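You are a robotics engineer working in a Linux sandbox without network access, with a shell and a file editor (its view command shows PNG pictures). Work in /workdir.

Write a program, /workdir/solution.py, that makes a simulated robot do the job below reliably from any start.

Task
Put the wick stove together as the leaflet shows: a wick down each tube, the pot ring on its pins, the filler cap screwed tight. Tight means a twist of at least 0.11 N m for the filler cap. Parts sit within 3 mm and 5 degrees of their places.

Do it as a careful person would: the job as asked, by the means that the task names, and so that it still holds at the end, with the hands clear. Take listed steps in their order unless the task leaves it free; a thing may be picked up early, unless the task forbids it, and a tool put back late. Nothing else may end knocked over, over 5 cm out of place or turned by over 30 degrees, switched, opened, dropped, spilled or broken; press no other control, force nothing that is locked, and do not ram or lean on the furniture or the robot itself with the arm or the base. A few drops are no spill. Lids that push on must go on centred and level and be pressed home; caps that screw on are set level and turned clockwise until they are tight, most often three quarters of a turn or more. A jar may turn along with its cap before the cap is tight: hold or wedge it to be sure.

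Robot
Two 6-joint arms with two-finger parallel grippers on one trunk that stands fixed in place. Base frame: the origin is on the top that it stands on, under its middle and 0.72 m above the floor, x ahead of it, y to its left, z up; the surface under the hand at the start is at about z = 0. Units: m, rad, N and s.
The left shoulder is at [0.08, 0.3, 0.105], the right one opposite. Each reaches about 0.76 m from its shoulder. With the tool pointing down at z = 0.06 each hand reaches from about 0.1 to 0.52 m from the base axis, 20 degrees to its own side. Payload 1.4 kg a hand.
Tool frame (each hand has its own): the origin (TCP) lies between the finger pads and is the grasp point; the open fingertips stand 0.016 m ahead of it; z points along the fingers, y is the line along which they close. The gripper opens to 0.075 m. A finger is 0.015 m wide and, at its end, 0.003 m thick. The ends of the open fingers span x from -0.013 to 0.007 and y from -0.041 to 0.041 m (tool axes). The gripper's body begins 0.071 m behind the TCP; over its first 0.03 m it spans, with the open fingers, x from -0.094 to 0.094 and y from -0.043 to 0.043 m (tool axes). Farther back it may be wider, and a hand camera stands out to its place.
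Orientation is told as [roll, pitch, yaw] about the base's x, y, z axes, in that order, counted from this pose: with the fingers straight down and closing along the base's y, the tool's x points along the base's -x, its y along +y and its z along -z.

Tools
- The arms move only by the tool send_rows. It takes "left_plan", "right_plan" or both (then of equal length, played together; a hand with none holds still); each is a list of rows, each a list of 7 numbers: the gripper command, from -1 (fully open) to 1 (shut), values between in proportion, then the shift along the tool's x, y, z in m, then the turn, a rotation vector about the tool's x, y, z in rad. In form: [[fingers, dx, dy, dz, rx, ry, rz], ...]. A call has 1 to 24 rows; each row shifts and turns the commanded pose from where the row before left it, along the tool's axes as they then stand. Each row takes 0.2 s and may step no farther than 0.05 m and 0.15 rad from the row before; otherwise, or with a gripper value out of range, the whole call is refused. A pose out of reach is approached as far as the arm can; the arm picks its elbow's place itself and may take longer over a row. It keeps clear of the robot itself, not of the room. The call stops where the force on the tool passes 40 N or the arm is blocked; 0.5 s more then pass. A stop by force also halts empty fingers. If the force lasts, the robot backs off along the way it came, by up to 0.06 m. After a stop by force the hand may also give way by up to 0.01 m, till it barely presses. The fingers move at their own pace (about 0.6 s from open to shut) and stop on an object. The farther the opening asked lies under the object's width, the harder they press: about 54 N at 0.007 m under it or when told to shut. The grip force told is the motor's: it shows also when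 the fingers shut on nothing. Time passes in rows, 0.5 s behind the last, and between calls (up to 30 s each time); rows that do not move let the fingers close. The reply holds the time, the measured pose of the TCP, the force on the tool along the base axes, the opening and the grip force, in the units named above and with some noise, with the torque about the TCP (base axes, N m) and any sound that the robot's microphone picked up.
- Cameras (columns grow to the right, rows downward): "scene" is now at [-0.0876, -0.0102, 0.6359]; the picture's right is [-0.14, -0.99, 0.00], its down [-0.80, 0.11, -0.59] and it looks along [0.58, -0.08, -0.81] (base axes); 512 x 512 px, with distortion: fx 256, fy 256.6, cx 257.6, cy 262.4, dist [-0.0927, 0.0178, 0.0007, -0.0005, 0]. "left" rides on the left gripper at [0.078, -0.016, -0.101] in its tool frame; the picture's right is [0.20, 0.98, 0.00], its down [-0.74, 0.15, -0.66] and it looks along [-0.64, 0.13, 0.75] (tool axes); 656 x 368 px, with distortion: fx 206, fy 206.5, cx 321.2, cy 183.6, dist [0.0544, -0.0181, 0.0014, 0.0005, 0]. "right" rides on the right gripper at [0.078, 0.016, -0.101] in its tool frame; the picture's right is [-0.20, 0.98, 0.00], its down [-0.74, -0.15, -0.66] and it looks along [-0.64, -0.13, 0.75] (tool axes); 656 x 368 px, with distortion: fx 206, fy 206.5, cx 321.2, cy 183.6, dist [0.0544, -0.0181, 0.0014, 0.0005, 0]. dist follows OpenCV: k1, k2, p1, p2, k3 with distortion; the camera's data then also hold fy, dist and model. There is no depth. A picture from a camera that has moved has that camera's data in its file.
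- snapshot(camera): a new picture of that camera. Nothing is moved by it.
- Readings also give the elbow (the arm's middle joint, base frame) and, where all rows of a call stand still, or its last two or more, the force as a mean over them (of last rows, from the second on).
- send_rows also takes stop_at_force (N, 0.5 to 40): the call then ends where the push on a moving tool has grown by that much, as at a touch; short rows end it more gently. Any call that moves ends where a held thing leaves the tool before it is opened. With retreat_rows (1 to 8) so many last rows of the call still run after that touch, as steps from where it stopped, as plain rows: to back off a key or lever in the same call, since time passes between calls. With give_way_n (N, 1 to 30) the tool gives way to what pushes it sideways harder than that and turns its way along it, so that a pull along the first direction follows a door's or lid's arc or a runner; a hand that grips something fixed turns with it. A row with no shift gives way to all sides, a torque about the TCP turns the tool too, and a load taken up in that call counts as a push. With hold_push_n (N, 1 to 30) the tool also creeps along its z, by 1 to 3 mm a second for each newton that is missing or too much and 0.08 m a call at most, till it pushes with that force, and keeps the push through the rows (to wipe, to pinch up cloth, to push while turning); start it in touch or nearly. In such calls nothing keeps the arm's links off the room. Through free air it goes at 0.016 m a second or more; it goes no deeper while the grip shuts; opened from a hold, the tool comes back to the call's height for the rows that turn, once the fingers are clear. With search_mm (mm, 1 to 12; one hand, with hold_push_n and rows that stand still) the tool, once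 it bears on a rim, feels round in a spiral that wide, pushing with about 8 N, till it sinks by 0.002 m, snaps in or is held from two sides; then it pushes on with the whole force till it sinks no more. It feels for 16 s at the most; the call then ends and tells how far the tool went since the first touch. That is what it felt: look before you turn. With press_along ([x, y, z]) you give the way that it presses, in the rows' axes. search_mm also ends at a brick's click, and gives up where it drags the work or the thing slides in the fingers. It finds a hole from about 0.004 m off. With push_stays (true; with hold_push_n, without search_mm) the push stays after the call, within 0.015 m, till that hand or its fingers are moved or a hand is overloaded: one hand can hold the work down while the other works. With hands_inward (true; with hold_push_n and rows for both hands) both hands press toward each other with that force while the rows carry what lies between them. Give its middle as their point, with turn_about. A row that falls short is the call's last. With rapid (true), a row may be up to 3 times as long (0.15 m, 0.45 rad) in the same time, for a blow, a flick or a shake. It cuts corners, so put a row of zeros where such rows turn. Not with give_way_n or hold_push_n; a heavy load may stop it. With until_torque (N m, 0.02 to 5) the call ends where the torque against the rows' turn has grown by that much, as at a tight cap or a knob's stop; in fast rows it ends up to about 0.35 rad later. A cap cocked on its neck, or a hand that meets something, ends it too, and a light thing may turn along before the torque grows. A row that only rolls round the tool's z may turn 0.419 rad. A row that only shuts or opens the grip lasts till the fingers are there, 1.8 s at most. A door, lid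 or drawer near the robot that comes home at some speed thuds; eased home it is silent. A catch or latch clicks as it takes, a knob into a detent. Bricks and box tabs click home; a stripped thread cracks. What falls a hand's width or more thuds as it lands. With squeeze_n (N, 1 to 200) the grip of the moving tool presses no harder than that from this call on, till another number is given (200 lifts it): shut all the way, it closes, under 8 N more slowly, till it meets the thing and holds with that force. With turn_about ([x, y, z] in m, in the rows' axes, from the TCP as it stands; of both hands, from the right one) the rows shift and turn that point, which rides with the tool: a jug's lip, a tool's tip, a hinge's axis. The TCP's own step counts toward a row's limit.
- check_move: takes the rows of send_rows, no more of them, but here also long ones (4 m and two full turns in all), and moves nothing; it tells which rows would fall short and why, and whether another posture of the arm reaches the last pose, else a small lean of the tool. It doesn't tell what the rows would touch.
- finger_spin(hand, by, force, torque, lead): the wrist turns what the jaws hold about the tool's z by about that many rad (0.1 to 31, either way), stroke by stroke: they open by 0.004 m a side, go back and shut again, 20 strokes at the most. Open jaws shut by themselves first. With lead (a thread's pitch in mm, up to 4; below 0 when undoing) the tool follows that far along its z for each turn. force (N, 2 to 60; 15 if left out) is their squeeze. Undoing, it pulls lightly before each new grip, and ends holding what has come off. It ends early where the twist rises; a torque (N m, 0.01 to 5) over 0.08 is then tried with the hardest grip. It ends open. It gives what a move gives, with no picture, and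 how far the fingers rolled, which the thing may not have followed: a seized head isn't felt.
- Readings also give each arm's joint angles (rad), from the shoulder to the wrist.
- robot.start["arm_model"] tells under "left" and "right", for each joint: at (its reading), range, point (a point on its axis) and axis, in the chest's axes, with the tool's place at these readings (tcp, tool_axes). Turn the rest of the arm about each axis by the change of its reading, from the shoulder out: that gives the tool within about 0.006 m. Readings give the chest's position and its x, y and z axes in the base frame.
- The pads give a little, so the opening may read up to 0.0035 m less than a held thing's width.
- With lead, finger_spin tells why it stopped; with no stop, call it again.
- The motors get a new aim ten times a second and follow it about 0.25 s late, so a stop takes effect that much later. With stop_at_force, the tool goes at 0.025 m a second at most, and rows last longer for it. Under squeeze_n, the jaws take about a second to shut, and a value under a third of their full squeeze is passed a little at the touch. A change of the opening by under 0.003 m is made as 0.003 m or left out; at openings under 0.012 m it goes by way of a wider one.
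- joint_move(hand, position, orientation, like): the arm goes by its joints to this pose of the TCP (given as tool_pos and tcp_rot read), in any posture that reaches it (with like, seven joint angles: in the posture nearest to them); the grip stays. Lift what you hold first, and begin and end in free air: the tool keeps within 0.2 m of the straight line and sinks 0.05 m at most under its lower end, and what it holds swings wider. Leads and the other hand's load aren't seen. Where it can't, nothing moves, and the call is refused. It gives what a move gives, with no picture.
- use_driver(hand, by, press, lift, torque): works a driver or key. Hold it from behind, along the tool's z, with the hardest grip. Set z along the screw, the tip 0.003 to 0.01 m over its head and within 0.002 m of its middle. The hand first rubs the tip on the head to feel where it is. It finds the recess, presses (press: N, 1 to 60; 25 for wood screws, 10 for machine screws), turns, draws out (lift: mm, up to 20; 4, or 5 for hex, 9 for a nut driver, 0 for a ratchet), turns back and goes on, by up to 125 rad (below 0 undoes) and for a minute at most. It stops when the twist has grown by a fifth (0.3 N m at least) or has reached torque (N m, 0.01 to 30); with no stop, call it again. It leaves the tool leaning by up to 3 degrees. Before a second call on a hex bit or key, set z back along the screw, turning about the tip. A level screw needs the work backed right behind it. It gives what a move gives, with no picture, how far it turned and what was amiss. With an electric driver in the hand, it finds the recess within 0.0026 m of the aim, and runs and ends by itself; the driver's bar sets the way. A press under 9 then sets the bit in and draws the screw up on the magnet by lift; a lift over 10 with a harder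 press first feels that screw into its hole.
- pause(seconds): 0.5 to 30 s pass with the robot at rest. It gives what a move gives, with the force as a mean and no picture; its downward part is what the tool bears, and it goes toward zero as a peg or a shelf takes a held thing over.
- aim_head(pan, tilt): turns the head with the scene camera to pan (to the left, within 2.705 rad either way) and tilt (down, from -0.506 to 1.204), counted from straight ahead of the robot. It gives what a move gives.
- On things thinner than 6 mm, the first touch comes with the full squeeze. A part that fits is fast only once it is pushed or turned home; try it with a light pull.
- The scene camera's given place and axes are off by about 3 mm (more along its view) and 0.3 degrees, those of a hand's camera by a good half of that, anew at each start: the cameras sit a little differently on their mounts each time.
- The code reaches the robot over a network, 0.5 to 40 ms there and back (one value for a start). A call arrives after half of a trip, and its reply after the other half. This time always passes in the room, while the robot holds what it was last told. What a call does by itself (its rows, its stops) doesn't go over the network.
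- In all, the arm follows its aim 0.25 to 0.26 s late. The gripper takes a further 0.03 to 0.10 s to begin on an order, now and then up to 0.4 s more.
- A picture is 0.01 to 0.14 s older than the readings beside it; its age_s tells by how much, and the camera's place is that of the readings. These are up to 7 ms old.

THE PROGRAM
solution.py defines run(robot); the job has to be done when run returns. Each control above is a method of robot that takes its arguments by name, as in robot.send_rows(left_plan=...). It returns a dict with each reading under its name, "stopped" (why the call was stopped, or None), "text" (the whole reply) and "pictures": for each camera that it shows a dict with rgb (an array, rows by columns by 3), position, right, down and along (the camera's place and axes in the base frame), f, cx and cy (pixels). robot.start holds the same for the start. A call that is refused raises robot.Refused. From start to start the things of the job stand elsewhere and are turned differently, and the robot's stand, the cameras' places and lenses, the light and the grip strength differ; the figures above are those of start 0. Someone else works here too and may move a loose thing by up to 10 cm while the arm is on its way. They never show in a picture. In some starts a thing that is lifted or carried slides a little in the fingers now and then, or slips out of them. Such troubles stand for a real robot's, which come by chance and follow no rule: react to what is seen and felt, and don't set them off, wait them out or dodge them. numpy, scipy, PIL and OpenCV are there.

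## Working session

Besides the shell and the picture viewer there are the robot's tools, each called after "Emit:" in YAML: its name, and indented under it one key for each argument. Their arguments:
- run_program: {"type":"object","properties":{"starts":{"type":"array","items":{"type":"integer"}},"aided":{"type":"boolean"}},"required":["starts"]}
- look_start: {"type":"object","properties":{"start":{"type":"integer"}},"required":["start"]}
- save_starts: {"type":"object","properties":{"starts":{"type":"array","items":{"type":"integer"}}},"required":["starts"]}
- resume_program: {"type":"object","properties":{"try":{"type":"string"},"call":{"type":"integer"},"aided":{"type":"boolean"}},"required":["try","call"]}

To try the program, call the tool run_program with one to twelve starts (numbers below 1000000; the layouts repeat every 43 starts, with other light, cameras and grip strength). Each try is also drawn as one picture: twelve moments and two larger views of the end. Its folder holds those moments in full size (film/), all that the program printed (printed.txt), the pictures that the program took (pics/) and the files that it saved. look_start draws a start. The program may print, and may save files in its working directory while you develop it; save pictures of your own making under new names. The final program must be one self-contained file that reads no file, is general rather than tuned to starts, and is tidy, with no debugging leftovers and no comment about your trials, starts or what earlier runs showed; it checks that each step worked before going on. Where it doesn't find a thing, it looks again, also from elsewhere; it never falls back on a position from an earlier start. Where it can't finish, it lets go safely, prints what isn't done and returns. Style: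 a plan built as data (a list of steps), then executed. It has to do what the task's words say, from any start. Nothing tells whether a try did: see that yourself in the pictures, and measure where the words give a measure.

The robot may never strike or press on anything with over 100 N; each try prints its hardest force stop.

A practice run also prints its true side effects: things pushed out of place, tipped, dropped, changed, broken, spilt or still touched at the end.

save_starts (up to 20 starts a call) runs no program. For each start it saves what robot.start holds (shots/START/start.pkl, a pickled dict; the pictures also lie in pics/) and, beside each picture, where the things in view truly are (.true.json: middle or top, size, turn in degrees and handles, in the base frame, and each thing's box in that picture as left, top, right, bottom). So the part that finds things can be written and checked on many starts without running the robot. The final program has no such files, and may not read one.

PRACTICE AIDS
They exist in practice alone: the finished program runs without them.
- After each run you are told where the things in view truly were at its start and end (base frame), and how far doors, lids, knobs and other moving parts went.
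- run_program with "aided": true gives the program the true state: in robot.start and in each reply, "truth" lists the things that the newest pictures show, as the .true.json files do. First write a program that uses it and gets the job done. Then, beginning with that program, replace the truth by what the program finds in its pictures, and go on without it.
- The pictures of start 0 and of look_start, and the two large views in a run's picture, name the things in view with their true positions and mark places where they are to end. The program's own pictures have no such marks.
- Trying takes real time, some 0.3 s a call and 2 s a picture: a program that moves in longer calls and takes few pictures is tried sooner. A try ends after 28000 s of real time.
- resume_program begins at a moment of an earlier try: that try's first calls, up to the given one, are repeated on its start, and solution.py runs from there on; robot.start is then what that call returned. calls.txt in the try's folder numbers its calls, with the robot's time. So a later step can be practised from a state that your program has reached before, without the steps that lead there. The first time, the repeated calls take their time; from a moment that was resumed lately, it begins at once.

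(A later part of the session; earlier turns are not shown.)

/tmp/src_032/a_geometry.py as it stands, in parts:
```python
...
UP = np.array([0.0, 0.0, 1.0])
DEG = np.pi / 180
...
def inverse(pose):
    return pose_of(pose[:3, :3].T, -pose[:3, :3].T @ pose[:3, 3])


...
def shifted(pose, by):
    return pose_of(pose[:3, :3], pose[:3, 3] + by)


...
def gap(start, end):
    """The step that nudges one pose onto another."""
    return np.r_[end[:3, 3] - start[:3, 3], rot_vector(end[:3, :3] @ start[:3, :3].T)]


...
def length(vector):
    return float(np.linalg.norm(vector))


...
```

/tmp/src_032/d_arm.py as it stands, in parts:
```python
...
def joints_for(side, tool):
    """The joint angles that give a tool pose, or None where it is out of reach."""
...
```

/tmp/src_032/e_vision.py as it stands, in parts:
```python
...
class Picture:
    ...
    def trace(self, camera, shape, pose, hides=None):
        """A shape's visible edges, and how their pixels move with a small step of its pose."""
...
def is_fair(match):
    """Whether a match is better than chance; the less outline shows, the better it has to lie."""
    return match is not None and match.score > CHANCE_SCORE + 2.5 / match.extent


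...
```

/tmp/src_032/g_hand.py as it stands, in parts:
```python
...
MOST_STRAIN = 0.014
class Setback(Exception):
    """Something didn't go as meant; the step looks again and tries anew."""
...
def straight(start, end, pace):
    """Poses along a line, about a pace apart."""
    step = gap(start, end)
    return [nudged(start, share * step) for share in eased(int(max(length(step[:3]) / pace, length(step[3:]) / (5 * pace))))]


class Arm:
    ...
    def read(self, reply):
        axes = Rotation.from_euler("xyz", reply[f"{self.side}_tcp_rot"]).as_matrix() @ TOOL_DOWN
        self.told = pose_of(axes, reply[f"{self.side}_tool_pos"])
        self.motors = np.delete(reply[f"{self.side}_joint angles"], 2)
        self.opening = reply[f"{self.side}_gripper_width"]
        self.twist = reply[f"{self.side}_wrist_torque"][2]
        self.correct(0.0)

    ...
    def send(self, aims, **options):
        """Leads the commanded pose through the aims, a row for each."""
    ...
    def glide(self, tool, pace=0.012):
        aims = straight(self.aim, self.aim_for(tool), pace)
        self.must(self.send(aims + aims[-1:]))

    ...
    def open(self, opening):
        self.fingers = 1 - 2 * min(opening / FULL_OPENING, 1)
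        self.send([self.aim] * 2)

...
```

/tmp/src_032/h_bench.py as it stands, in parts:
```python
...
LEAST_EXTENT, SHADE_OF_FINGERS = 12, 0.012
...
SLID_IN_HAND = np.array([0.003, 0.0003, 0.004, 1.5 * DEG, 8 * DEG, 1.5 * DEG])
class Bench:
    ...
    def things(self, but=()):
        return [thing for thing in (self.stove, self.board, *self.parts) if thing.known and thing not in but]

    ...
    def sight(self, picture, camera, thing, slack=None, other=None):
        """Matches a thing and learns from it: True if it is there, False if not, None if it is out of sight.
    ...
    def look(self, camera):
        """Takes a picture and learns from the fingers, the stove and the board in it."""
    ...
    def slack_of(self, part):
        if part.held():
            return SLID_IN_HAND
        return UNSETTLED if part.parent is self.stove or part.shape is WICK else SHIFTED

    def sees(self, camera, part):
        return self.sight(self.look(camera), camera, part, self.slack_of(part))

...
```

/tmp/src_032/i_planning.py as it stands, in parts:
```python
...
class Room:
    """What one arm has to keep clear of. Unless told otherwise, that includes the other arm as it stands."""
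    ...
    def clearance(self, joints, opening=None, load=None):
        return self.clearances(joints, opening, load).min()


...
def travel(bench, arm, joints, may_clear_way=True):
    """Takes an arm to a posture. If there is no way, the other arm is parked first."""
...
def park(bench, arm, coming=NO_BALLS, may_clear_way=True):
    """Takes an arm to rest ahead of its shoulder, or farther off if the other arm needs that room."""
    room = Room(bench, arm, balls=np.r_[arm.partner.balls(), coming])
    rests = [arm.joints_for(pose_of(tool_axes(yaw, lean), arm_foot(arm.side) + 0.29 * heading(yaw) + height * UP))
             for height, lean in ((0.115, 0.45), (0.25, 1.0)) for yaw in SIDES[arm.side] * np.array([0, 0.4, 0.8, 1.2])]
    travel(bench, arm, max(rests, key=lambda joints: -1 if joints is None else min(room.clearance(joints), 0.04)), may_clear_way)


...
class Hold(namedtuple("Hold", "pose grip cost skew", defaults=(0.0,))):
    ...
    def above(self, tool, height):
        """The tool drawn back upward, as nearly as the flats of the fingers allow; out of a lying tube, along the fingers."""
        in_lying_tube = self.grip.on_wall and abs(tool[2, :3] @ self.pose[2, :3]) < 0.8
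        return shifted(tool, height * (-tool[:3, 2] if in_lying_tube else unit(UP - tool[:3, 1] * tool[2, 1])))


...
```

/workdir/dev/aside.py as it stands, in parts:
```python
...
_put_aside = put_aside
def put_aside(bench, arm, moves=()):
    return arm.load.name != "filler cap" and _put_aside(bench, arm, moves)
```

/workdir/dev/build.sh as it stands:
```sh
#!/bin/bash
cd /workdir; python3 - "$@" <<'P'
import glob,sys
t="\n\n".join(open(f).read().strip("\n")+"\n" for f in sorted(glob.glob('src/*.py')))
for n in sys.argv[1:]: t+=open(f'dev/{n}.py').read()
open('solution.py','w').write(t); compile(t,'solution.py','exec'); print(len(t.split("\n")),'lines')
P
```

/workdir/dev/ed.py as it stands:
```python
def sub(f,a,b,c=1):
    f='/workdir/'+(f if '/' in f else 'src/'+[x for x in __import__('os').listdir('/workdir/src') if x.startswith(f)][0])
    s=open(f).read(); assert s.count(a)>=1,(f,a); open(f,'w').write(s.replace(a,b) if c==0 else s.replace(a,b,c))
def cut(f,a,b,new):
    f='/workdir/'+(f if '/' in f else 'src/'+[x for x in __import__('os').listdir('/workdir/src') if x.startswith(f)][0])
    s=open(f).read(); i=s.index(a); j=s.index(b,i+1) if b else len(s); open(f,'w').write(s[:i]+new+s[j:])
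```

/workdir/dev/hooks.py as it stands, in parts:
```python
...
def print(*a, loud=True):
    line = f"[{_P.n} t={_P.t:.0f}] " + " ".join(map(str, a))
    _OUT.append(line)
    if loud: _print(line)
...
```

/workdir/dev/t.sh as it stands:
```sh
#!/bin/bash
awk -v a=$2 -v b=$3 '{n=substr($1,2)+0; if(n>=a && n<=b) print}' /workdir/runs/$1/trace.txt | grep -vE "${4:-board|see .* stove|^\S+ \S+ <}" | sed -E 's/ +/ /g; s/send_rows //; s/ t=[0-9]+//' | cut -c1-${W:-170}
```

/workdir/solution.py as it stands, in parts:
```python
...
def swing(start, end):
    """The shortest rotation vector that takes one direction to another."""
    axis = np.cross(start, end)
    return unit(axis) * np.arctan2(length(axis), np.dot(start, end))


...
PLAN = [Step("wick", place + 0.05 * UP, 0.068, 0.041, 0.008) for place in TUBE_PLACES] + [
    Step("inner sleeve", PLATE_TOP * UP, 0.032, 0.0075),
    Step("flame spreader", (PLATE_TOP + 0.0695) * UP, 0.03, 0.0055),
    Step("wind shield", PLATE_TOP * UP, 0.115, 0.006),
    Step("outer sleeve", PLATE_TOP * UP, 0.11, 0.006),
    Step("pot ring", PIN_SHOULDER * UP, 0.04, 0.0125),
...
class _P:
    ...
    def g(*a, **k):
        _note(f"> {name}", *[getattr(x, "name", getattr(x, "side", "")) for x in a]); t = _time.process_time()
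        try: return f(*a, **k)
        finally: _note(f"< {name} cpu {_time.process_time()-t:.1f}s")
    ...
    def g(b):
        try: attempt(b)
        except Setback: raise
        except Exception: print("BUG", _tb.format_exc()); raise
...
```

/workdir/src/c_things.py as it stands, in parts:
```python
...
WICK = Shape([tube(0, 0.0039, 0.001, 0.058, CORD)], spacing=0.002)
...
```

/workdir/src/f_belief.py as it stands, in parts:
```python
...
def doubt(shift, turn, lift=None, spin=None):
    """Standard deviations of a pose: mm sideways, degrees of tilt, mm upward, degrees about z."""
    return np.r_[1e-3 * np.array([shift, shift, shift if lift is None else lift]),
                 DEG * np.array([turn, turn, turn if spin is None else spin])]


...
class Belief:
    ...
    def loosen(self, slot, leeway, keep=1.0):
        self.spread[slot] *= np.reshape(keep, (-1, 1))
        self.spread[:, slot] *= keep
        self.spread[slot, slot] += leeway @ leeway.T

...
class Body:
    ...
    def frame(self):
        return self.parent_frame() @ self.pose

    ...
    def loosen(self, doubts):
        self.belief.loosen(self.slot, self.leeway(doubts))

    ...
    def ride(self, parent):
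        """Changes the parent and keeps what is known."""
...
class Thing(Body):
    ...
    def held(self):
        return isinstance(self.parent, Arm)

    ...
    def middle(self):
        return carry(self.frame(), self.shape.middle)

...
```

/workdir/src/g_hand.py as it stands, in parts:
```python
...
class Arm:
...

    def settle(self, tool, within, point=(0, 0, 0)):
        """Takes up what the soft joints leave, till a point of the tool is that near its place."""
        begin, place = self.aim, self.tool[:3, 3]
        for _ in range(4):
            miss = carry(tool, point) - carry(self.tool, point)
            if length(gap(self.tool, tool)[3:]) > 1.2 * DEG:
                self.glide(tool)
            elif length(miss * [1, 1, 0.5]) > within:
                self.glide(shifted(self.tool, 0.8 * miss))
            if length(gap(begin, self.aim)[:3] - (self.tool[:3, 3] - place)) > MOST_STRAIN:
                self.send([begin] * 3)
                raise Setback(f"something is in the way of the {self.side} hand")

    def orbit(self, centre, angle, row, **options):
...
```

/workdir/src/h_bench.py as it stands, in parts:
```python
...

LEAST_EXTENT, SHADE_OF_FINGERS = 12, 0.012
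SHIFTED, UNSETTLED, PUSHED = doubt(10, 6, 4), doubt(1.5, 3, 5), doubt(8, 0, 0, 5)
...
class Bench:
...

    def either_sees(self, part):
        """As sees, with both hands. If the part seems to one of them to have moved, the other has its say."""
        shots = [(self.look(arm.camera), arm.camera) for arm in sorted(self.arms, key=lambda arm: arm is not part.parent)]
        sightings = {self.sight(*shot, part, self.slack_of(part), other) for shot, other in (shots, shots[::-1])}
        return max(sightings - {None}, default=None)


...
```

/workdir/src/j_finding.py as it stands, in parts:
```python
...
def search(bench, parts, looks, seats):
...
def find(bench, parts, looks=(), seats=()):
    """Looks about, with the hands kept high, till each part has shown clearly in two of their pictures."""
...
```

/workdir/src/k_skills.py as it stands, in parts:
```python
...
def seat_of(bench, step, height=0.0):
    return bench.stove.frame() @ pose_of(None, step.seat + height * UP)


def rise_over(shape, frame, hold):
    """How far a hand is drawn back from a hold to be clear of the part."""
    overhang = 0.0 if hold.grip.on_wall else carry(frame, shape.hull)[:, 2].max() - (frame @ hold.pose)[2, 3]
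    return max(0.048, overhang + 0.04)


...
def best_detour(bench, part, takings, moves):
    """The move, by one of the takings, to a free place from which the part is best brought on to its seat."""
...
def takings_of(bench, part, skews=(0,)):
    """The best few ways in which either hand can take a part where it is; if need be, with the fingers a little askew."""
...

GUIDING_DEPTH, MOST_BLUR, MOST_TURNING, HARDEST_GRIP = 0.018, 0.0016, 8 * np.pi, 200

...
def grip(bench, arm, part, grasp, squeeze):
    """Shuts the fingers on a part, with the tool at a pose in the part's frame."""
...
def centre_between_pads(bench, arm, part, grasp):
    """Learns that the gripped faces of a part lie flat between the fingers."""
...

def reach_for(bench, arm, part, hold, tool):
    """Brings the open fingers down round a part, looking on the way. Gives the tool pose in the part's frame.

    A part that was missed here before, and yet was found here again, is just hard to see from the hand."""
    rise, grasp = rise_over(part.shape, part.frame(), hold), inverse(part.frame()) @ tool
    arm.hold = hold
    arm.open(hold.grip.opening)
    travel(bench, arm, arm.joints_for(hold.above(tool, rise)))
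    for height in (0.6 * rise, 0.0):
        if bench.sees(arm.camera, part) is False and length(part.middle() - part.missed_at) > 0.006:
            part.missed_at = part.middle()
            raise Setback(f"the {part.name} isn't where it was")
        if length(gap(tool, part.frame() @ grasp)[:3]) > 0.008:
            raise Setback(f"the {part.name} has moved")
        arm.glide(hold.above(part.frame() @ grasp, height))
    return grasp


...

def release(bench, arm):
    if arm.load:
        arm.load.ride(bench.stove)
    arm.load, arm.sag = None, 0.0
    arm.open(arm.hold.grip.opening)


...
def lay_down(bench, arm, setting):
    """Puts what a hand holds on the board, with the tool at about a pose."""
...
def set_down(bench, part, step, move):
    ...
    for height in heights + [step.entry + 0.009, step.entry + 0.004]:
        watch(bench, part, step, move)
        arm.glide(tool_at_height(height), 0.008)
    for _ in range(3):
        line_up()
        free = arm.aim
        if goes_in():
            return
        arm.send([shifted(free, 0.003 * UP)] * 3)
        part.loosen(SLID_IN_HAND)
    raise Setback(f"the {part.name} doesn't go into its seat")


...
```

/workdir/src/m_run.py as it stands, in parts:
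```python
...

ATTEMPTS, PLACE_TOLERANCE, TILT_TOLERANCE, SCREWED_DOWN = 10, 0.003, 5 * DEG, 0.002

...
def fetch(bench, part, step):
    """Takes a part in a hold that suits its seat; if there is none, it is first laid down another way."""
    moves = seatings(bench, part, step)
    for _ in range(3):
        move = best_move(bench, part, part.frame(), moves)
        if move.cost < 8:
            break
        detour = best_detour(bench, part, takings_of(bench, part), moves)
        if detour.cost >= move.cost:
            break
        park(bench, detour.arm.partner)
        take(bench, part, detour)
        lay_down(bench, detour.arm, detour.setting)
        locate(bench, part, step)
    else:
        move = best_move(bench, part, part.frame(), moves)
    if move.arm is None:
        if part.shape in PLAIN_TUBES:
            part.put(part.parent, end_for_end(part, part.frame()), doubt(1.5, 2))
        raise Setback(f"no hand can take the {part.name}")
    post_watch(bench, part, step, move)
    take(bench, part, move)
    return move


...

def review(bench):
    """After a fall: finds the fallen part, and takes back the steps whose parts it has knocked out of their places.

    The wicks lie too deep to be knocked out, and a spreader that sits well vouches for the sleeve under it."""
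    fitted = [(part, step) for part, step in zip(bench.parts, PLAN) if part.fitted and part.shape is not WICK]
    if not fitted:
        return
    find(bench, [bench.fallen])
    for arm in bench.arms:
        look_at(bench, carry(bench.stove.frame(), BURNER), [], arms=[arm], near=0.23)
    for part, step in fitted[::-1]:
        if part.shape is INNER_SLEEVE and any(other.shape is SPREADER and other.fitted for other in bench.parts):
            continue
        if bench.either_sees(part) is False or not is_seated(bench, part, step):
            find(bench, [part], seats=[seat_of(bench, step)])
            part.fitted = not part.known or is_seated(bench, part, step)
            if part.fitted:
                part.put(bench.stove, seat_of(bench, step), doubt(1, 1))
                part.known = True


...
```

```bash
cd /workdir; W=170 dev/t.sh 034_start273 596 660 'board|see .* stove|^\S+ \S+ <|rows=' | cut -c1-140 | head -24; cd dev; M=5 S=70 python3 seen.py 034_start273 spreader 640 690 0.315 0.08 0.186; cd ..; W=170 dev/t.sh 034_start295 455 484 | grep -a "rows=\|move\|setback" | cut -c1-130 | head -24
```

```text
[599] see left flame spreader: True 0.49/69 0.58/69 0.60/55 0.67/54 moved 2.9mm 1.5deg | err [ 1.8 -1.1 -0. ] tilt 3/2 z [0.186, 0.214]
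[599] see right flame spreader: True 0.59/55 0.69/55 0.51/69 0.57/69 moved 2.9mm 0.7deg | err [0.5 1.2 0.8] tilt 2/2 z [0.186, 0.214]
[599] off_seat flame spreader: side 3.1 up 12.7 tilt 2.2
[605] see left flame spreader: True 0.52/70 0.57/70 moved 0.3mm 0.4deg | err [0. 1.4 0.3] tilt 2/2 z [0.185, 0.214]
[605] see right flame spreader: True 0.65/54 0.71/55 moved 0.5mm 0.2deg | err [0.1 1.7 0.5] tilt 2/2 z [0.185, 0.214]
[605] off_seat flame spreader: side 2.9 up 12.5 tilt 1.8
[611] see left flame spreader: True 0.50/70 0.58/68 0.64/53 0.70/53 moved 3.0mm 1.7deg | err [ 1.3 -0.9 0.7] tilt 4/3 z [0.185, 0.214]
[611] see right flame spreader: True 0.64/53 0.70/54 moved 2.6mm 0.7deg | err [0.1 1.2 1.3] tilt 3/3 z [0.185, 0.214]
[611] off_seat flame spreader: side 3.4 up 12.3 tilt 3.0
[616] off_seat flame spreader: side 3.0 up 7.0 tilt 1.5
[616] off_seat flame spreader: side 3.0 up 7.0 tilt 1.5
[616] off_seat flame spreader: side 3.0 up 7.0 tilt 1.5
[619] see left flame spreader: True 0.58/68 0.59/68 moved 2.2mm 0.8deg | err [ 1.2 -0.3 -0.2] tilt 2/1 z [0.186, 0.213]
[619] see right flame spreader: True 0.65/52 0.73/52 0.56/70 0.58/68 moved 3.0mm 1.4deg | err [-0.2 2. 0.8] tilt 2/1 z [0.186, 0.213]
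[619] off_seat flame spreader: side 3.1 up 12.7 tilt 1.8
[625] see left flame spreader: True 0.51/70 0.62/68 0.68/52 0.79/52 moved 0.4mm 0.8deg | err [0.8 0.8 0.3] tilt 2/2 z [0.185, 0.214]
[625] see right flame spreader: True 0.78/52 0.79/52 moved 0.4mm 0.1deg | err [0.6 1.1 0.3] tilt 2/2 z [0.185, 0.214]
[625] off_seat flame spreader: side 2.9 up 12.3 tilt 1.7
[631] see left flame spreader: True 0.51/70 0.58/68 moved 0.2mm 0.1deg | err [0.5 0.8 0.1] tilt 1/2 z [0.185, 0.214]
[631] see right flame spreader: True 0.67/52 0.71/54 moved 0.6mm 0.2deg | err [0.5 1.3 0.3] tilt 1/2 z [0.185, 0.214]
[631] off_seat flame spreader: side 2.9 up 12.3 tilt 1.4
[636] see left flame spreader: True 0.39/68 0.65/70 0.60/55 0.69/56 moved 5.1mm 4.8deg | err [ 1.6 -2.3 -0.4] tilt 5/5 z [0.183, 0.214]
[636] see right flame spreader: True 0.56/56 0.71/56 0.58/70 0.65/70 moved 4.2mm 1.0deg | err [-0.4 1.2 1. ] tilt 5/5 z [0.183, 0.214]
[636] off_seat flame spreader: side 2.5 up 12.0 tilt 5.5
5
[456] right rows=21 p=[ 0.5247 -0.1946 0.1882] F=[-1.5, 0.8, -0.8] T=[-0.01, -0.02, -0.02] w=0.0202 g=0.1 
[458] left rows=15 p=[0.2672 0.0235 0.2734] F=[0.6, -1.4, 0.6] T=[0.0, -0.01, 0.02] w=0.018 g=0.0 
[460] right rows=12 p=[ 0.3652 -0.0776 0.257 ] F=[1.1, 0.1, 0.6] T=[0.05, -0.03, 0.03] w=0.0202 g=0.0 
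[463] see left outer sleeve: True 0.66/148 0.68/148 moved 0.3mm 0.2deg | err [0. 1.1 0.9] tilt 0/0 z [0.105, 0.185]
[463] see right outer sleeve: True 0.63/137 0.67/134 moved 0.7mm 0.2deg | err [-0.1 0.9 0.7] tilt 0/0 z [0.105, 0.185]
[465] see left wind shield: True 0.78/40 0.87/40 0.80/58 0.76/58 moved 1.2mm 0.3deg | err [ 0.7 -0.3 0.2] tilt 0/0 z [0.105, 0.16]
[465] see right wind shield: True 0.80/58 0.83/58 moved 1.1mm 0.2deg | err [0.6 0.6 0.3] tilt 0/0 z [0.105, 0.16]
[467] see left flame spreader: True 0.59/74 0.66/74 moved 1.7mm 0.9deg | err [-0.1 0.7 0.9] tilt 1/0 z [0.173, 0.198]
[467] see right flame spreader: True 0.45/69 0.48/69 moved 0.3mm 0.1deg | err [-0.1 0.9 1.1] tilt 1/0 z [0.173, 0.198]
[469] right rows=13 p=[ 0.1671 -0.0934 0.1918] F=[1.0, -0.2, 1.0] T=[-0.02, 0.01, 0.01] w=0.0202 g=0.1 
[471] right rows=16 p=[ 0.4098 -0.1686 0.2112] F=[-1.0, -0.6, -0.1] T=[0.02, 0.05, 0.02] w=0.0202 g=0.0 
[473] left rows=8 p=[0.2538 0.1242 0.2704] F=[0.6, 1.0, -2.2] T=[-0.02, -0.07, -0.07] w=0.018 g=0.1 
[473] move pot ring right cost 2.3 lean 0 grip (0.04, 0, 0.015) from [ 0.416 -0.116 0.072] tilt 35
[474] right rows=2 p=[ 0.4099 -0.1687 0.2113] F=[-0.2, -0.2, 0.0] T=[0.03, 0.01, 0.03] w=0.0202 g=0.1 
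[475] right rows=19 p=[ 0.4795 -0.1204 0.1598] F=[0.3, -0.2, 0.4] T=[0.0, 0.02, 0.02] w=0.0202 g=0.0 
[476] see right pot ring: True 0.74/127 0.75/127 moved 1.2mm 0.5deg | err [ 4.7 15.7 3.6] tilt 35/35 z [-0.014, 0.149]
[477] right rows=6 p=[ 0.462 -0.1067 0.129 ] F=[1.2, -0.7, -0.4] T=[0.01, -0.02, 0.02] w=0.0202 g=0.0 
[478] see right pot ring: True 0.63/191 0.64/191 moved 0.8mm 0.5deg | err [ 4.2 15.3 3.8] tilt 35/35 z [-0.014, 0.149]
[479] right rows=7 p=[ 0.4379 -0.0813 0.0902] F=[0.6, 0.2, 0.9] T=[0.0, 0.01, 0.04] w=0.0202 g=0.1 
[480] right rows=4 p=[ 0.4378 -0.0812 0.0902] F=[1.4, -1.3, 0.9] T=[0.01, -0.01, 0.06] w=0.0058 g=49.8 {'squeeze_n': 50} 
[481] right rows=10 p=[ 0.4559 -0.1069 0.1464] F=[-5.8, 3.2, -6.4] T=[-0.05, -0.39, -0.14] w=0.0058 g=49.6 
[482] see right pot ring: True 0.64/181 0.64/180 moved 1.5mm 1.2deg | err [ 3.8 14.5 4.9] tilt 39/38 z [0.04, 0.216]
[483] right rows=5 p=[ 0.4747 -0.1185 0.1984] F=[-4.5, 0.7, -5.4] T=[0.16, -0.12, 0.02] w=0.0058 g=50.1 
[484] right rows=16 p=[0.3331 0.0123 0.2678] F=[0.9, 0.0, -3.2] T=[0.19, -0.06, -0.01] w=0.0058 g=50.2 
```

View /workdir/view/a.png

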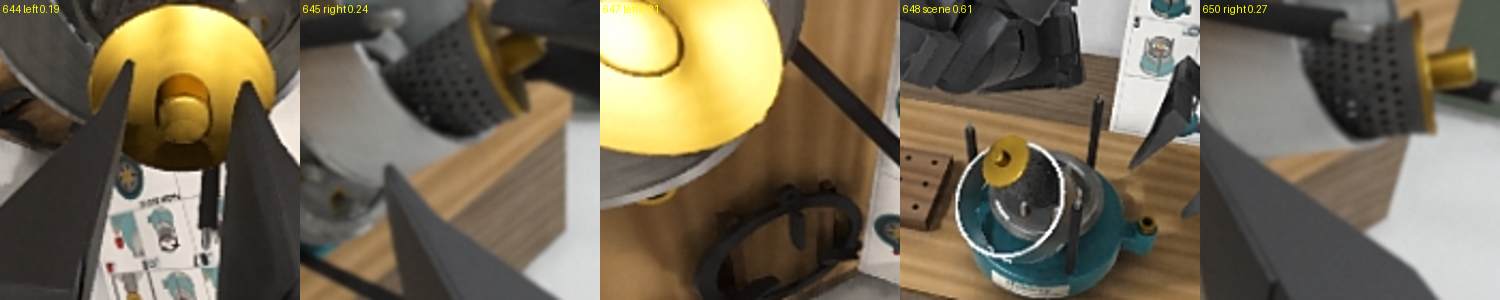

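```bash
cd /workdir/dev; cp -r ../src /tmp/src_034; cat > /tmp/e.py <<'E'
from ed import *
sub('g_','''    def settle(self, tool, within, point=(0, 0, 0)):''','''    def retrace(self, aim):
        self.send(straight(self.aim, aim, 0.02) + [aim])

    def give_way(self, aim):
        self.retrace(aim)
        raise Setback(f"something is in the way of the {self.side} hand")

    def advance(self, tool):
        """Glides to a pose, and goes back if the hand is held up."""
        begin = self.aim
        self.glide(tool)
        if length(gap(self.tool, tool)[:3]) > MOST_STRAIN:
            self.give_way(begin)

    def settle(self, tool, within, point=(0, 0, 0)):''')
sub('g_','''                self.send([begin] * 3)
                raise Setback(f"something is in the way of the {self.side} hand")
''','''                self.give_way(begin)
''')
sub('k_','arm.send([shifted(free, 0.003 * UP)] * 3)','arm.retrace(shifted(free, 0.003 * UP))')
sub('h_','''    def either_sees(self, part):''','''    def is_gone(self, picture, camera, part):
        """Whether much of a loose part should show in a picture, and doesn't."""
        match = self.match(picture, camera, part, part.frame(), doubt(3, 2))
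        return match is not None and match.extent > AMPLE_EXTENT and not is_fair(match)

    def either_sees(self, part):''')
sub('h_','LEAST_EXTENT, SHADE_OF_FINGERS = 12, 0.012','LEAST_EXTENT, AMPLE_EXTENT, SHADE_OF_FINGERS = 12, 40, 0.012')
cut('k_','def reach_for(','def release(','''def note_missed(part):
    """Tells whether a part is missed at its place for the first time. If it was found here again, it is just hard to see."""
    is_new, part.missed_at = length(part.middle() - part.missed_at) > 0.006, part.middle()
    return is_new


def check_places(bench, arm, part):
    """Looks whether a part and the loose ones near it still are where they were."""
    picture = bench.look(arm.camera)
    if bench.sight(picture, arm.camera, part, bench.slack_of(part)) is False and note_missed(part):
        raise Setback(f"the {part.name} isn't where it was")
    for other in bench.things([bench.stove, bench.board, part]):
        if other.fitted or other.shape is WICK or length(other.middle() - part.middle()) > NEARBY:
            continue
        if bench.is_gone(picture, arm.camera, other) and note_missed(other):
            find(bench, [other])
            raise Setback(f"the {other.name} isn't where it was")


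def reach_for(bench, arm, part, hold, tool):
    """Brings the open fingers down round a part, looking on the way. Gives the tool pose in the part's frame."""
    rise, grasp = rise_over(part.shape, part.frame(), hold), inverse(part.frame()) @ tool
    arm.hold = hold
    arm.open(hold.grip.opening)
    travel(bench, arm, arm.joints_for(hold.above(tool, rise)))
    for height in (0.6 * rise, 0.0):
        check_places(bench, arm, part)
        if length(gap(tool, part.frame() @ grasp)[:3]) > 0.008:
            raise Setback(f"the {part.name} has moved")
        arm.advance(hold.above(part.frame() @ grasp, height))
    return grasp


def take(bench, part, move):
    """Grips a part and lifts it, straight up if the hand has room for that."""
    arm, rise = move.arm, rise_over(part.shape, part.frame(), move.hold)
    grasp = reach_for(bench, arm, part, move.hold, move.taking)
    grip(bench, arm, part, grasp, part.kind.squeeze)
    arm.load, arm.failed_holds = part, 0
    part.ride(arm)
    part.loosen(doubt(1, 1))
    centre_between_pads(bench, arm, part, grasp)
    lifted = shifted(arm.tool, rise * UP)
    joints = arm.joints_for(lifted)
    if joints is None or Room(bench, arm).clearance(joints) < 0:
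        lifted = arm.hold.above(arm.tool, rise)
    arm.glide(lifted)
    arm.sag = np.clip(lifted[2, 3] - arm.tool[2, 3], 0, 0.025)
    part.loosen(0.15 * SLID_IN_HAND)
    bench.sees(arm.camera, part)


''')
sub('k_','GUIDING_DEPTH, MOST_BLUR, MOST_TURNING, HARDEST_GRIP = 0.018, 0.0016, 8 * np.pi, 200','NEARBY, GUIDING_DEPTH, MOST_BLUR, MOST_TURNING, HARDEST_GRIP = 0.18, 0.018, 0.0016, 8 * np.pi, 200')
sub('k_','''def put_aside(bench, arm, moves=()):''','''def shift(bench, part, detour):
    park(bench, detour.arm.partner)
    take(bench, part, detour)
    lay_down(bench, detour.arm, detour.setting)


def put_aside(bench, arm, moves=()):''')
sub('m_','''        park(bench, detour.arm.partner)
        take(bench, part, detour)
        lay_down(bench, detour.arm, detour.setting)
''','''        shift(bench, part, detour)
''')
sub('m_','''def review(bench):''','''def clear_off_burner(bench, part):
    """Takes a part that lies on the burner to a free place, and tells whether it did."""
    if not part.known or length((part.middle() - bench.stove.middle())[:2]) > OVER_BURNER:
        return False
    detour = best_detour(bench, part, takings_of(bench, part), ())
    if detour.arm:
        shift(bench, part, detour)
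    return bool(detour.arm)


def review(bench):''')
sub('m_','''    find(bench, [bench.fallen])
''','''    if bench.fallen.held() and not put_aside(bench, bench.fallen.parent):
        return
    find(bench, [bench.fallen])
''')
sub('m_','''            find(bench, [part], seats=[seat_of(bench, step)])
            part.fitted''','''            if clear_off_burner(bench, bench.fallen):
                return review(bench)
            find(bench, [part], seats=[seat_of(bench, step)])
            part.fitted''')
sub('m_','ATTEMPTS, PLACE_TOLERANCE, TILT_TOLERANCE, SCREWED_DOWN = 10, 0.003, 5 * DEG, 0.002','ATTEMPTS, PLACE_TOLERANCE, TILT_TOLERANCE, SCREWED_DOWN, OVER_BURNER = 10, 0.003, 5 * DEG, 0.002, 0.09')
E
cat ed.py; PYTHONPATH=. python3 /tmp/e.py; ../dev/build.sh hooks; cd ..; python3 dev/fake.py 29 2>&1 | tail -7 | cut -c1-120
python3 - <<'E'
# how far do ordinary approach glides end from their goal? (settle follows them)
import glob,re,numpy as np
worst=[]
for f in glob.glob('runs/0[23][0789]_start*/trace.txt'):
    L=open(f).read().split('\n')
    for i,l in enumerate(L):
        if 'squeeze_n' in l:
            P=[]; j=i
            while j>0 and ' see ' not in L[j]:
                m=re.search(r'p=\[([^\]]*)\]',L[j])
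                if m: P.append(np.array(m[1].split(),float))
                j-=1
            if len(P)>2: worst.append((round(float(np.linalg.norm(P[-1]-P[1])),4),f[5:17],l[:6]))
print(len(worst),sorted(worst)[-6:])
E
```

```text
def sub(f,a,b,c=1):
    f='/workdir/'+(f if '/' in f else 'src/'+[x for x in __import__('os').listdir('/workdir/src') if x.startswith(f)][0])
    s=open(f).read(); assert s.count(a)>=1,(f,a); open(f,'w').write(s.replace(a,b) if c==0 else s.replace(a,b,c))
def cut(f,a,b,new):
    f='/workdir/'+(f if '/' in f else 'src/'+[x for x in __import__('os').listdir('/workdir/src') if x.startswith(f)][0])
    s=open(f).read(); i=s.index(a); j=s.index(b,i+1) if b else len(s); open(f,'w').write(s[:i]+new+s[j:])
2293 lines
29 inner sleeve 1.49 left | take lean 30  | set lean 30  0.5s route 1.5s rows 66 
29 flame spreader 2.16 right | take lean 30  | set lean 30  0.8s route 1.2s rows 81 
29 wind shield 2.17 left | take lean 40  | set lean 40  0.6s route 1.8s rows 85 
29 outer sleeve 3.26 left | take lean 50  | set lean 50  0.6s route 2.2s rows 76 
29 pot ring 2.32 right | take lean 30  | set lean 30  0.1s route 0.9s rows 88 
   sweeps [('r', 60, np.float64(1.5)), ('r', 70, np.float64(1.5)), ('r', 50, np.float64(1.9)), ('r', 60, np.float64(2.5)
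29 filler cap 4.49 right | take lean 50  | set lean 50  1.6s route 2.5s rows 69 
623 [(0.0081, '030_start256', '[130 t'), (0.0082, '028_start206', '[133 t'), (0.0083, '030_start250', '[126 t'), (0.0085, '028_start176', '[145 t'), (0.0089, '029_start241', '[123 t'), (0.0091, '030_start248', '[165 t')]
```

```bash
cd /workdir; dev/build.sh; python3 - <<'E'
import ast,re,collections,builtins
s=open('solution.py').read(); t=ast.parse(s)
words=collections.Counter(re.findall(r'[A-Za-z_]\w*',s))
defs=[n.name for n in ast.walk(t) if isinstance(n,(ast.FunctionDef,ast.ClassDef))]+[x.id for n in t.body if isinstance(n,ast.Assign) for tg in n.targets for x in ast.walk(tg) if isinstance(x,ast.Name)]
print('used once:',[d for d in defs if words[d]==1])
top=[n.name for n in t.body if isinstance(n,(ast.FunctionDef,ast.ClassDef))]+[x.id for n in t.body if isinstance(n,ast.Assign) for tg in n.targets for x in ast.walk(tg) if isinstance(x,ast.Name)]
print('defined twice:',[k for k,c in collections.Counter(top).items() if c>1])
imports=[a.asname or a.name for n in t.body if isinstance(n,(ast.Import,ast.ImportFrom)) for a in n.names]
for f in [n for n in ast.walk(t) if isinstance(n,ast.FunctionDef)]:
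    st={x.id for x in ast.walk(f) if isinstance(x,ast.Name) and isinstance(x.ctx,ast.Store)}|{a.arg for g in ast.walk(f) if isinstance(g,(ast.FunctionDef,ast.Lambda)) for a in g.args.args+g.args.kwonlyargs+[z for z in (g.args.vararg,g.args.kwarg) if z]}
    ld={x.id for x in ast.walk(f) if isinstance(x,ast.Name) and isinstance(x.ctx,ast.Load)}
    un=st-ld-{'_','self'}; sh=st&set(top)
    if un: print('unused in',f.name,un)
    if sh: print('shadows in',f.name,sh)
print('long lines:',[(i+1,len(l)) for i,l in enumerate(s.split('\n')) if len(l)>135])
print([l for l in s.split('\n') if re.search(r'truth|open\(["\']|debug|TODO|trial|start \d|pickle',l)])
E
head -12 solution.py; grep -n "print(" solution.py
```

```text
2191 lines
used once: ['swing']
defined twice: []
shadows in borders_of {'run'}
shadows in doubt {'shift'}
shadows in holds_on {'grip'}
shadows in widest_sweep {'run'}
shadows in hull {'run'}
shadows in moved {'travel'}
long lines: []
[]
from collections import namedtuple
from functools import cached_property

import cv2
import numpy as np
from scipy.linalg import block_diag
from scipy.spatial.transform import Rotation

# ======================================================================================
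# Geometry. A pose is a 4 x 4 matrix; lengths are in m, angles in rad.
# ======================================================================================

1928:    print(f"twist on the cap: {max(felt):.2f} N m")
2159:            print(f"setback: {setback}")
2190:    print("not done: " + ", ".join(left) if left else "the stove is put together")
```

```bash
cd /workdir && ls && wc -l src/*.py solution.py && grep -n "def swing" -A12 src/a_geometry.py && grep -n "swing" src/*.py dev/*.py | head -20 && grep -n "\bshift\b" src/*.py
```

```text
dev
pics
runs
shots
solution.py
src
start0
tab.py
view
   111 src/a_geometry.py
   174 src/b_shapes.py
   110 src/c_things.py
   119 src/d_arm.py
   157 src/e_vision.py
   114 src/f_belief.py
   192 src/g_hand.py
   123 src/h_bench.py
   245 src/i_planning.py
   221 src/j_finding.py
   399 src/k_skills.py
    16 src/l_plan.py
   185 src/m_run.py
  2190 solution.py
  4356 total
100:def swing(start, end):
101-    """The shortest rotation vector that takes one direction to another."""
102-    axis = np.cross(start, end)
103-    return unit(axis) * np.arctan2(length(axis), np.dot(start, end))
104-
105-
106-def tilt_of(pose):
107-    return float(np.arccos(np.clip(pose[2, 2], -1, 1)))
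108-
109-
110-def yaw_of(pose):
111-    return float(np.arctan2(pose[1, 0], pose[0, 0]))
src/a_geometry.py:100:def swing(start, end):
dev/vt.py:31:            if m2: e=carry(m2.pose,sh.middle)-true; R['jump'].append(perp(e)>0.0028); R['depth'].append(e@ray*1000); R['tilt'].append(length(swing(m2.pose[:3,2],f[:3,2]))/DEG)
src/f_belief.py:7:def doubt(shift, turn, lift=None, spin=None):
src/f_belief.py:9:    return np.r_[1e-3 * np.array([shift, shift, shift if lift is None else lift]),
src/k_skills.py:248:def shift(bench, part, detour):
src/m_run.py:29:        shift(bench, part, detour)
src/m_run.py:101:        shift(bench, part, detour)
```

```bash
cd /workdir && cat src/l_plan.py src/m_run.py && head -30 src/a_geometry.py
```

```text
# ======================================================================================
# The plan, in the leaflet's order.
# ======================================================================================

# The seat is where the part's origin belongs in the stove's frame. Then come three heights over it:
# where the way straight down begins, where the part meets the stove, and where it is let go or,
# if it takes a twist (N m), where its thread begins. If it stays over that by more than the play, it is stuck.
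Step = namedtuple("Step", "name seat rise entry release twist play", defaults=(0.0, 0.0, 0.003))
PLAN = [Step("wick", place + 0.05 * UP, 0.068, 0.041, 0.008) for place in TUBE_PLACES] + [
    Step("inner sleeve", PLATE_TOP * UP, 0.032, 0.0075),
    Step("flame spreader", (PLATE_TOP + 0.0695) * UP, 0.03, 0.0055),
    Step("wind shield", PLATE_TOP * UP, 0.115, 0.006),
    Step("outer sleeve", PLATE_TOP * UP, 0.11, 0.006),
    Step("pot ring", PIN_SHOULDER * UP, 0.04, 0.0125),
    Step("filler cap", NECK_PLACE + 0.058 * UP, 0.036, 0.0095, 0.006, twist=0.11, play=0.0015),
]
# ======================================================================================
# Carrying out the plan.
# ======================================================================================

ATTEMPTS, PLACE_TOLERANCE, TILT_TOLERANCE, SCREWED_DOWN, OVER_BURNER = 10, 0.003, 5 * DEG, 0.002, 0.09


def is_seated(bench, part, step, highest=PLACE_TOLERANCE):
    side, up, tilt = off_seat(bench, part, step)
    return side < PLACE_TOLERANCE + 0.001 and -PLACE_TOLERANCE < up < highest and tilt < TILT_TOLERANCE


def locate(bench, part, step):
    find(bench, [part], seats=[seat_of(bench, step)] + ([hole_of(bench, part)] if part.shape is WICK else []))
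    if not part.known:
        raise Setback(f"the {part.name} isn't to be found")


def fetch(bench, part, step):
    """Takes a part in a hold that suits its seat; if there is none, it is first laid down another way."""
    moves = seatings(bench, part, step)
    for _ in range(3):
        move = best_move(bench, part, part.frame(), moves)
        if move.cost < 8:
            break
        detour = best_detour(bench, part, takings_of(bench, part), moves)
        if detour.cost >= move.cost:
            break
        shift(bench, part, detour)
        locate(bench, part, step)
    else:
        move = best_move(bench, part, part.frame(), moves)
    if move.arm is None:
        if part.shape in PLAIN_TUBES:
            part.put(part.parent, end_for_end(part, part.frame()), doubt(1.5, 2))
        raise Setback(f"no hand can take the {part.name}")
    post_watch(bench, part, step, move)
    take(bench, part, move)
    return move


def go_on_holding(bench, part, step):
    """The move for a part that is still in the hand after a setback.

    If its hold no longer suits, or has failed twice, the part is put down and there is no move."""
    arm = part.parent
    if part.shape is CAP:
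        looks = [Look(bench, hand.camera, bench.look(hand.camera), [part]) for hand in bench.arms]
        part.put(arm, right_way_round(bench, part, part.frame(), looks), doubt(1, 1))
    part.loosen(2 * SLID_IN_HAND)
    bench.sees(arm.camera, part)
    arm.hold, arm.failed_holds = hold_now(arm), arm.failed_holds + 1
    setting = setting_stance(Room(bench, arm, [part], NO_BALLS), bench, part, step, arm.hold)
    if (setting.tool is None or arm.failed_holds >= 2) and put_aside(bench, arm, seatings(bench, part, step)):
        return None
    if setting.tool is None:
        raise Setback(f"the {part.name} has slid in the fingers")
    move = Move(setting.cost, arm, arm.hold, None, setting.tool)
    post_watch(bench, part, step, move)
    return move


def confirm(bench, part, step):
    """Looks whether a part that was let go sits in its place, and if in doubt looks from elsewhere."""
    bench.stove.loosen(doubt(0.7, 0, 0, 0.4))
    part.put(bench.stove, seat_of(bench, step), doubt(1, 1.5, 2, 0.5))
    highest = SCREWED_DOWN if step.twist else PLACE_TOLERANCE
    if not (bench.either_sees(part) and is_seated(bench, part, step, highest)):
        locate(bench, part, step)
        if not is_seated(bench, part, step, highest):
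            raise Setback(f"the {part.name} doesn't sit in its place")


def fit_part(bench, part, step):
    """One attempt at a step, from whatever state the part is in."""
    move = go_on_holding(bench, part, step) if part.held() else None
    untouched = part.shape is WICK and not move and not any(arm.mishaps for arm in bench.arms)
    if not move and not untouched:
        locate(bench, part, step)
    if not move and not is_seated(bench, part, step, PLACE_TOLERANCE + step.release * bool(step.twist)):
        move = fetch(bench, part, step)
    if move:
        set_down(bench, part, step, move)
        if step.twist:
            park(bench, move.arm.partner)
            start_thread(bench, move.arm, part, step)
        let_go(bench, move.arm)
    if step.twist:
        screw_tight(bench, part, step)
    confirm(bench, part, step)
    part.ride(bench.stove)
    part.fitted = True


def clear_off_burner(bench, part):
    """Takes a part that lies on the burner to a free place, and tells whether it did."""
    if not part.known or length((part.middle() - bench.stove.middle())[:2]) > OVER_BURNER:
        return False
    detour = best_detour(bench, part, takings_of(bench, part), ())
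    if detour.arm:
        shift(bench, part, detour)
    return bool(detour.arm)


def review(bench):
    """After a fall: finds the fallen part, and takes back the steps whose parts it has knocked out of their places.

    The wicks lie too deep to be knocked out, and a spreader that sits well vouches for the sleeve under it."""
    fitted = [(part, step) for part, step in zip(bench.parts, PLAN) if part.fitted and part.shape is not WICK]
    if not fitted:
        return
    if bench.fallen.held() and not put_aside(bench, bench.fallen.parent):
        return
    find(bench, [bench.fallen])
    for arm in bench.arms:
        look_at(bench, carry(bench.stove.frame(), BURNER), [], arms=[arm], near=0.23)
    for part, step in fitted[::-1]:
        if part.shape is INNER_SLEEVE and any(other.shape is SPREADER and other.fitted for other in bench.parts):
            continue
        if bench.either_sees(part) is False or not is_seated(bench, part, step):
            if clear_off_burner(bench, bench.fallen):
                return review(bench)
            find(bench, [part], seats=[seat_of(bench, step)])
            part.fitted = not part.known or is_seated(bench, part, step)
            if part.fitted:
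                part.put(bench.stove, seat_of(bench, step), doubt(1, 1))
                part.known = True


def recover(bench):
    """Opens a hand that holds nothing, and looks what a setback has changed about the stove."""
    for arm in bench.arms:
        if arm.fingers == SHUT and not (arm.load and arm.grips()):
            bench.fallen = arm.load
            release(bench, arm)
    if bench.stove.known and bench.sight(bench.shoot(bench.head), bench.head, bench.stove, PUSHED) is False:
        find_stove(bench)
    if bench.fallen:
        review(bench)
        bench.fallen = None


def persist(bench, attempt):
    """Makes attempts till one succeeds. Whatever has gone wrong, the next one begins with a fresh look."""
    for arm in bench.arms:
        arm.mishaps.clear()
    for count in range(ATTEMPTS):
        try:
            if count:
                recover(bench)
            attempt(bench)
            return True
        except Exception as setback:
            print(f"setback: {setback}")
            for arm in bench.arms:
                arm.mishaps.append(arm.joints)
    return False


def to_do(bench):
    return [(part, step) for part, step in zip(bench.parts, PLAN) if not part.fitted]


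def do_next_step(bench):
    fit_part(bench, *to_do(bench)[0])


def clear_hands(bench):
    for arm in bench.arms:
        if arm.load and (len(arm.mishaps) > 2 or not put_aside(bench, arm)):
            lower_and_let_go(bench, arm)
    for arm in sorted(bench.arms, key=lambda arm: -arm.tool[2, 3]):
        park(bench, arm)


def run(robot):
    bench = Bench(robot)
    if persist(bench, survey):
        for _ in range(2 * len(PLAN)):
            if not to_do(bench) or not persist(bench, do_next_step):
                break
    if bench.stove.known:
        persist(bench, clear_hands)
    left = [step.name for _, step in to_do(bench)]
    print("not done: " + ", ".join(left) if left else "the stove is put together")
from collections import namedtuple
from functools import cached_property

import cv2
import numpy as np
from scipy.linalg import block_diag
from scipy.spatial.transform import Rotation

# ======================================================================================
# Geometry. A pose is a 4 x 4 matrix; lengths are in m, angles in rad.
# ======================================================================================

UP = np.array([0.0, 0.0, 1.0])
DEG = np.pi / 180
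RANDOM = np.random.default_rng(0)


def rot(vector):
    return cv2.Rodrigues(np.asarray(vector, float))[0]


def rot_vector(matrix):
    return Rotation.from_matrix(matrix).as_rotvec()


def rot_x(angle):
    return rot([angle, 0, 0])


def rot_y(angle):
```

```bash
cd /workdir && cat dev/build.sh && sed -n 235,265p src/k_skills.py && cat dev/ed.py
```

```text
#!/bin/bash
cd /workdir; python3 - "$@" <<'P'
import glob,sys
t="\n\n".join(open(f).read().strip("\n")+"\n" for f in sorted(glob.glob('src/*.py')))
for n in sys.argv[1:]: t+=open(f'dev/{n}.py').read()
open('solution.py','w').write(t); compile(t,'solution.py','exec'); print(len(t.split("\n")),'lines')
P
def lay_down(bench, arm, setting):
    """Puts what a hand holds on the board, with the tool at about a pose."""
    part = arm.load
    frame = setting @ inverse(arm.hold.pose)
    park(bench, arm.partner)
    travel(bench, arm, arm.joints_for(arm.hold.above(tool_for(part, frame, setting), 0.05)))
    for height in (0.012, -0.002):
        bench.sees(arm.camera, part)
        arm.glide(arm.hold.above(tool_for(part, frame, setting), height), 0.006)
    let_go(bench, arm)
    part.put(bench.board, part.frame(), doubt(3, 4))


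def shift(bench, part, detour):
    park(bench, detour.arm.partner)
    take(bench, part, detour)
    lay_down(bench, detour.arm, detour.setting)


def put_aside(bench, arm, moves=()):
    """Puts down what a hand holds, where one of the moves can take it again. Tells whether there was a place for it."""
    arm.hold = hold_now(arm)
    move = best_detour(bench, arm.load, [Move(0, arm, arm.hold, None, None)], moves)
    if move.arm:
        lay_down(bench, arm, move.setting)
    return bool(move.arm)


def lower_and_let_go(bench, arm):
    """Lowers what a hand holds onto whatever is under it."""
    solids, hull = bench.solids([arm.load]), arm.load.hull()
def sub(f,a,b,c=1):
    f='/workdir/'+(f if '/' in f else 'src/'+[x for x in __import__('os').listdir('/workdir/src') if x.startswith(f)][0])
    s=open(f).read(); assert s.count(a)>=1,(f,a); open(f,'w').write(s.replace(a,b) if c==0 else s.replace(a,b,c))
def cut(f,a,b,new):
    f='/workdir/'+(f if '/' in f else 'src/'+[x for x in __import__('os').listdir('/workdir/src') if x.startswith(f)][0])
    s=open(f).read(); i=s.index(a); j=s.index(b,i+1) if b else len(s); open(f,'w').write(s[:i]+new+s[j:])
```

```bash
cd /workdir/dev && cat > /tmp/e.py <<'E'
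from ed import *
cut('a_','def swing(','def tilt_of','')
sub('k_','def shift(bench, part, detour):\n','def move_aside(bench, part, detour):\n')
sub('m_','        shift(bench, part, detour)','        move_aside(bench, part, detour)',0)
sub('a_','from collections import namedtuple','''"""Puts a wick stove together with two arms.

The things are found by fitting models of their shapes to the edges in the pictures. PLAN lists the
steps. For each, a part is taken, steered to its seat by the hand cameras, let go and looked at again.
"""
from collections import namedtuple''')
E
PYTHONPATH=. python3 /tmp/e.py && cd .. && dev/build.sh && python3 -m pyflakes solution.py 2>&1 | head; cp solution.py /tmp/final_a.py; python3 dev/fake.py 29 | tail -5; md5sum solution.py
```

```text
2190 lines
python3.13: No module named pyflakes
29 wind shield 2.17 left | take lean 40  | set lean 40  0.6s route 1.9s rows 85 
29 outer sleeve 3.26 left | take lean 50  | set lean 50  0.5s route 2.1s rows 76 
29 pot ring 2.32 right | take lean 30  | set lean 30  0.1s route 0.9s rows 88 
   sweeps [('r', 60, np.float64(1.5)), ('r', 70, np.float64(1.5)), ('r', 50, np.float64(1.9)), ('r', 60, np.float64(2.5)), ('r', 70, np.float64(2.5)), ('r', 40, np.float64(2.7)), ('r', 50, np.float64(2.9)), ('r', 40, np.float64(3.7)), ('r', -30, np.float64(4.5)), ('r', -60, np.float64(4.5)), ('r', -20, np.float64(4.9)), ('r', -40, np.float64(5.1))]
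29 filler cap 4.49 right | take lean 50  | set lean 50  1.5s route 2.3s rows 69 
92a0159345cc771a5944ed6bd633ec34  solution.py
```

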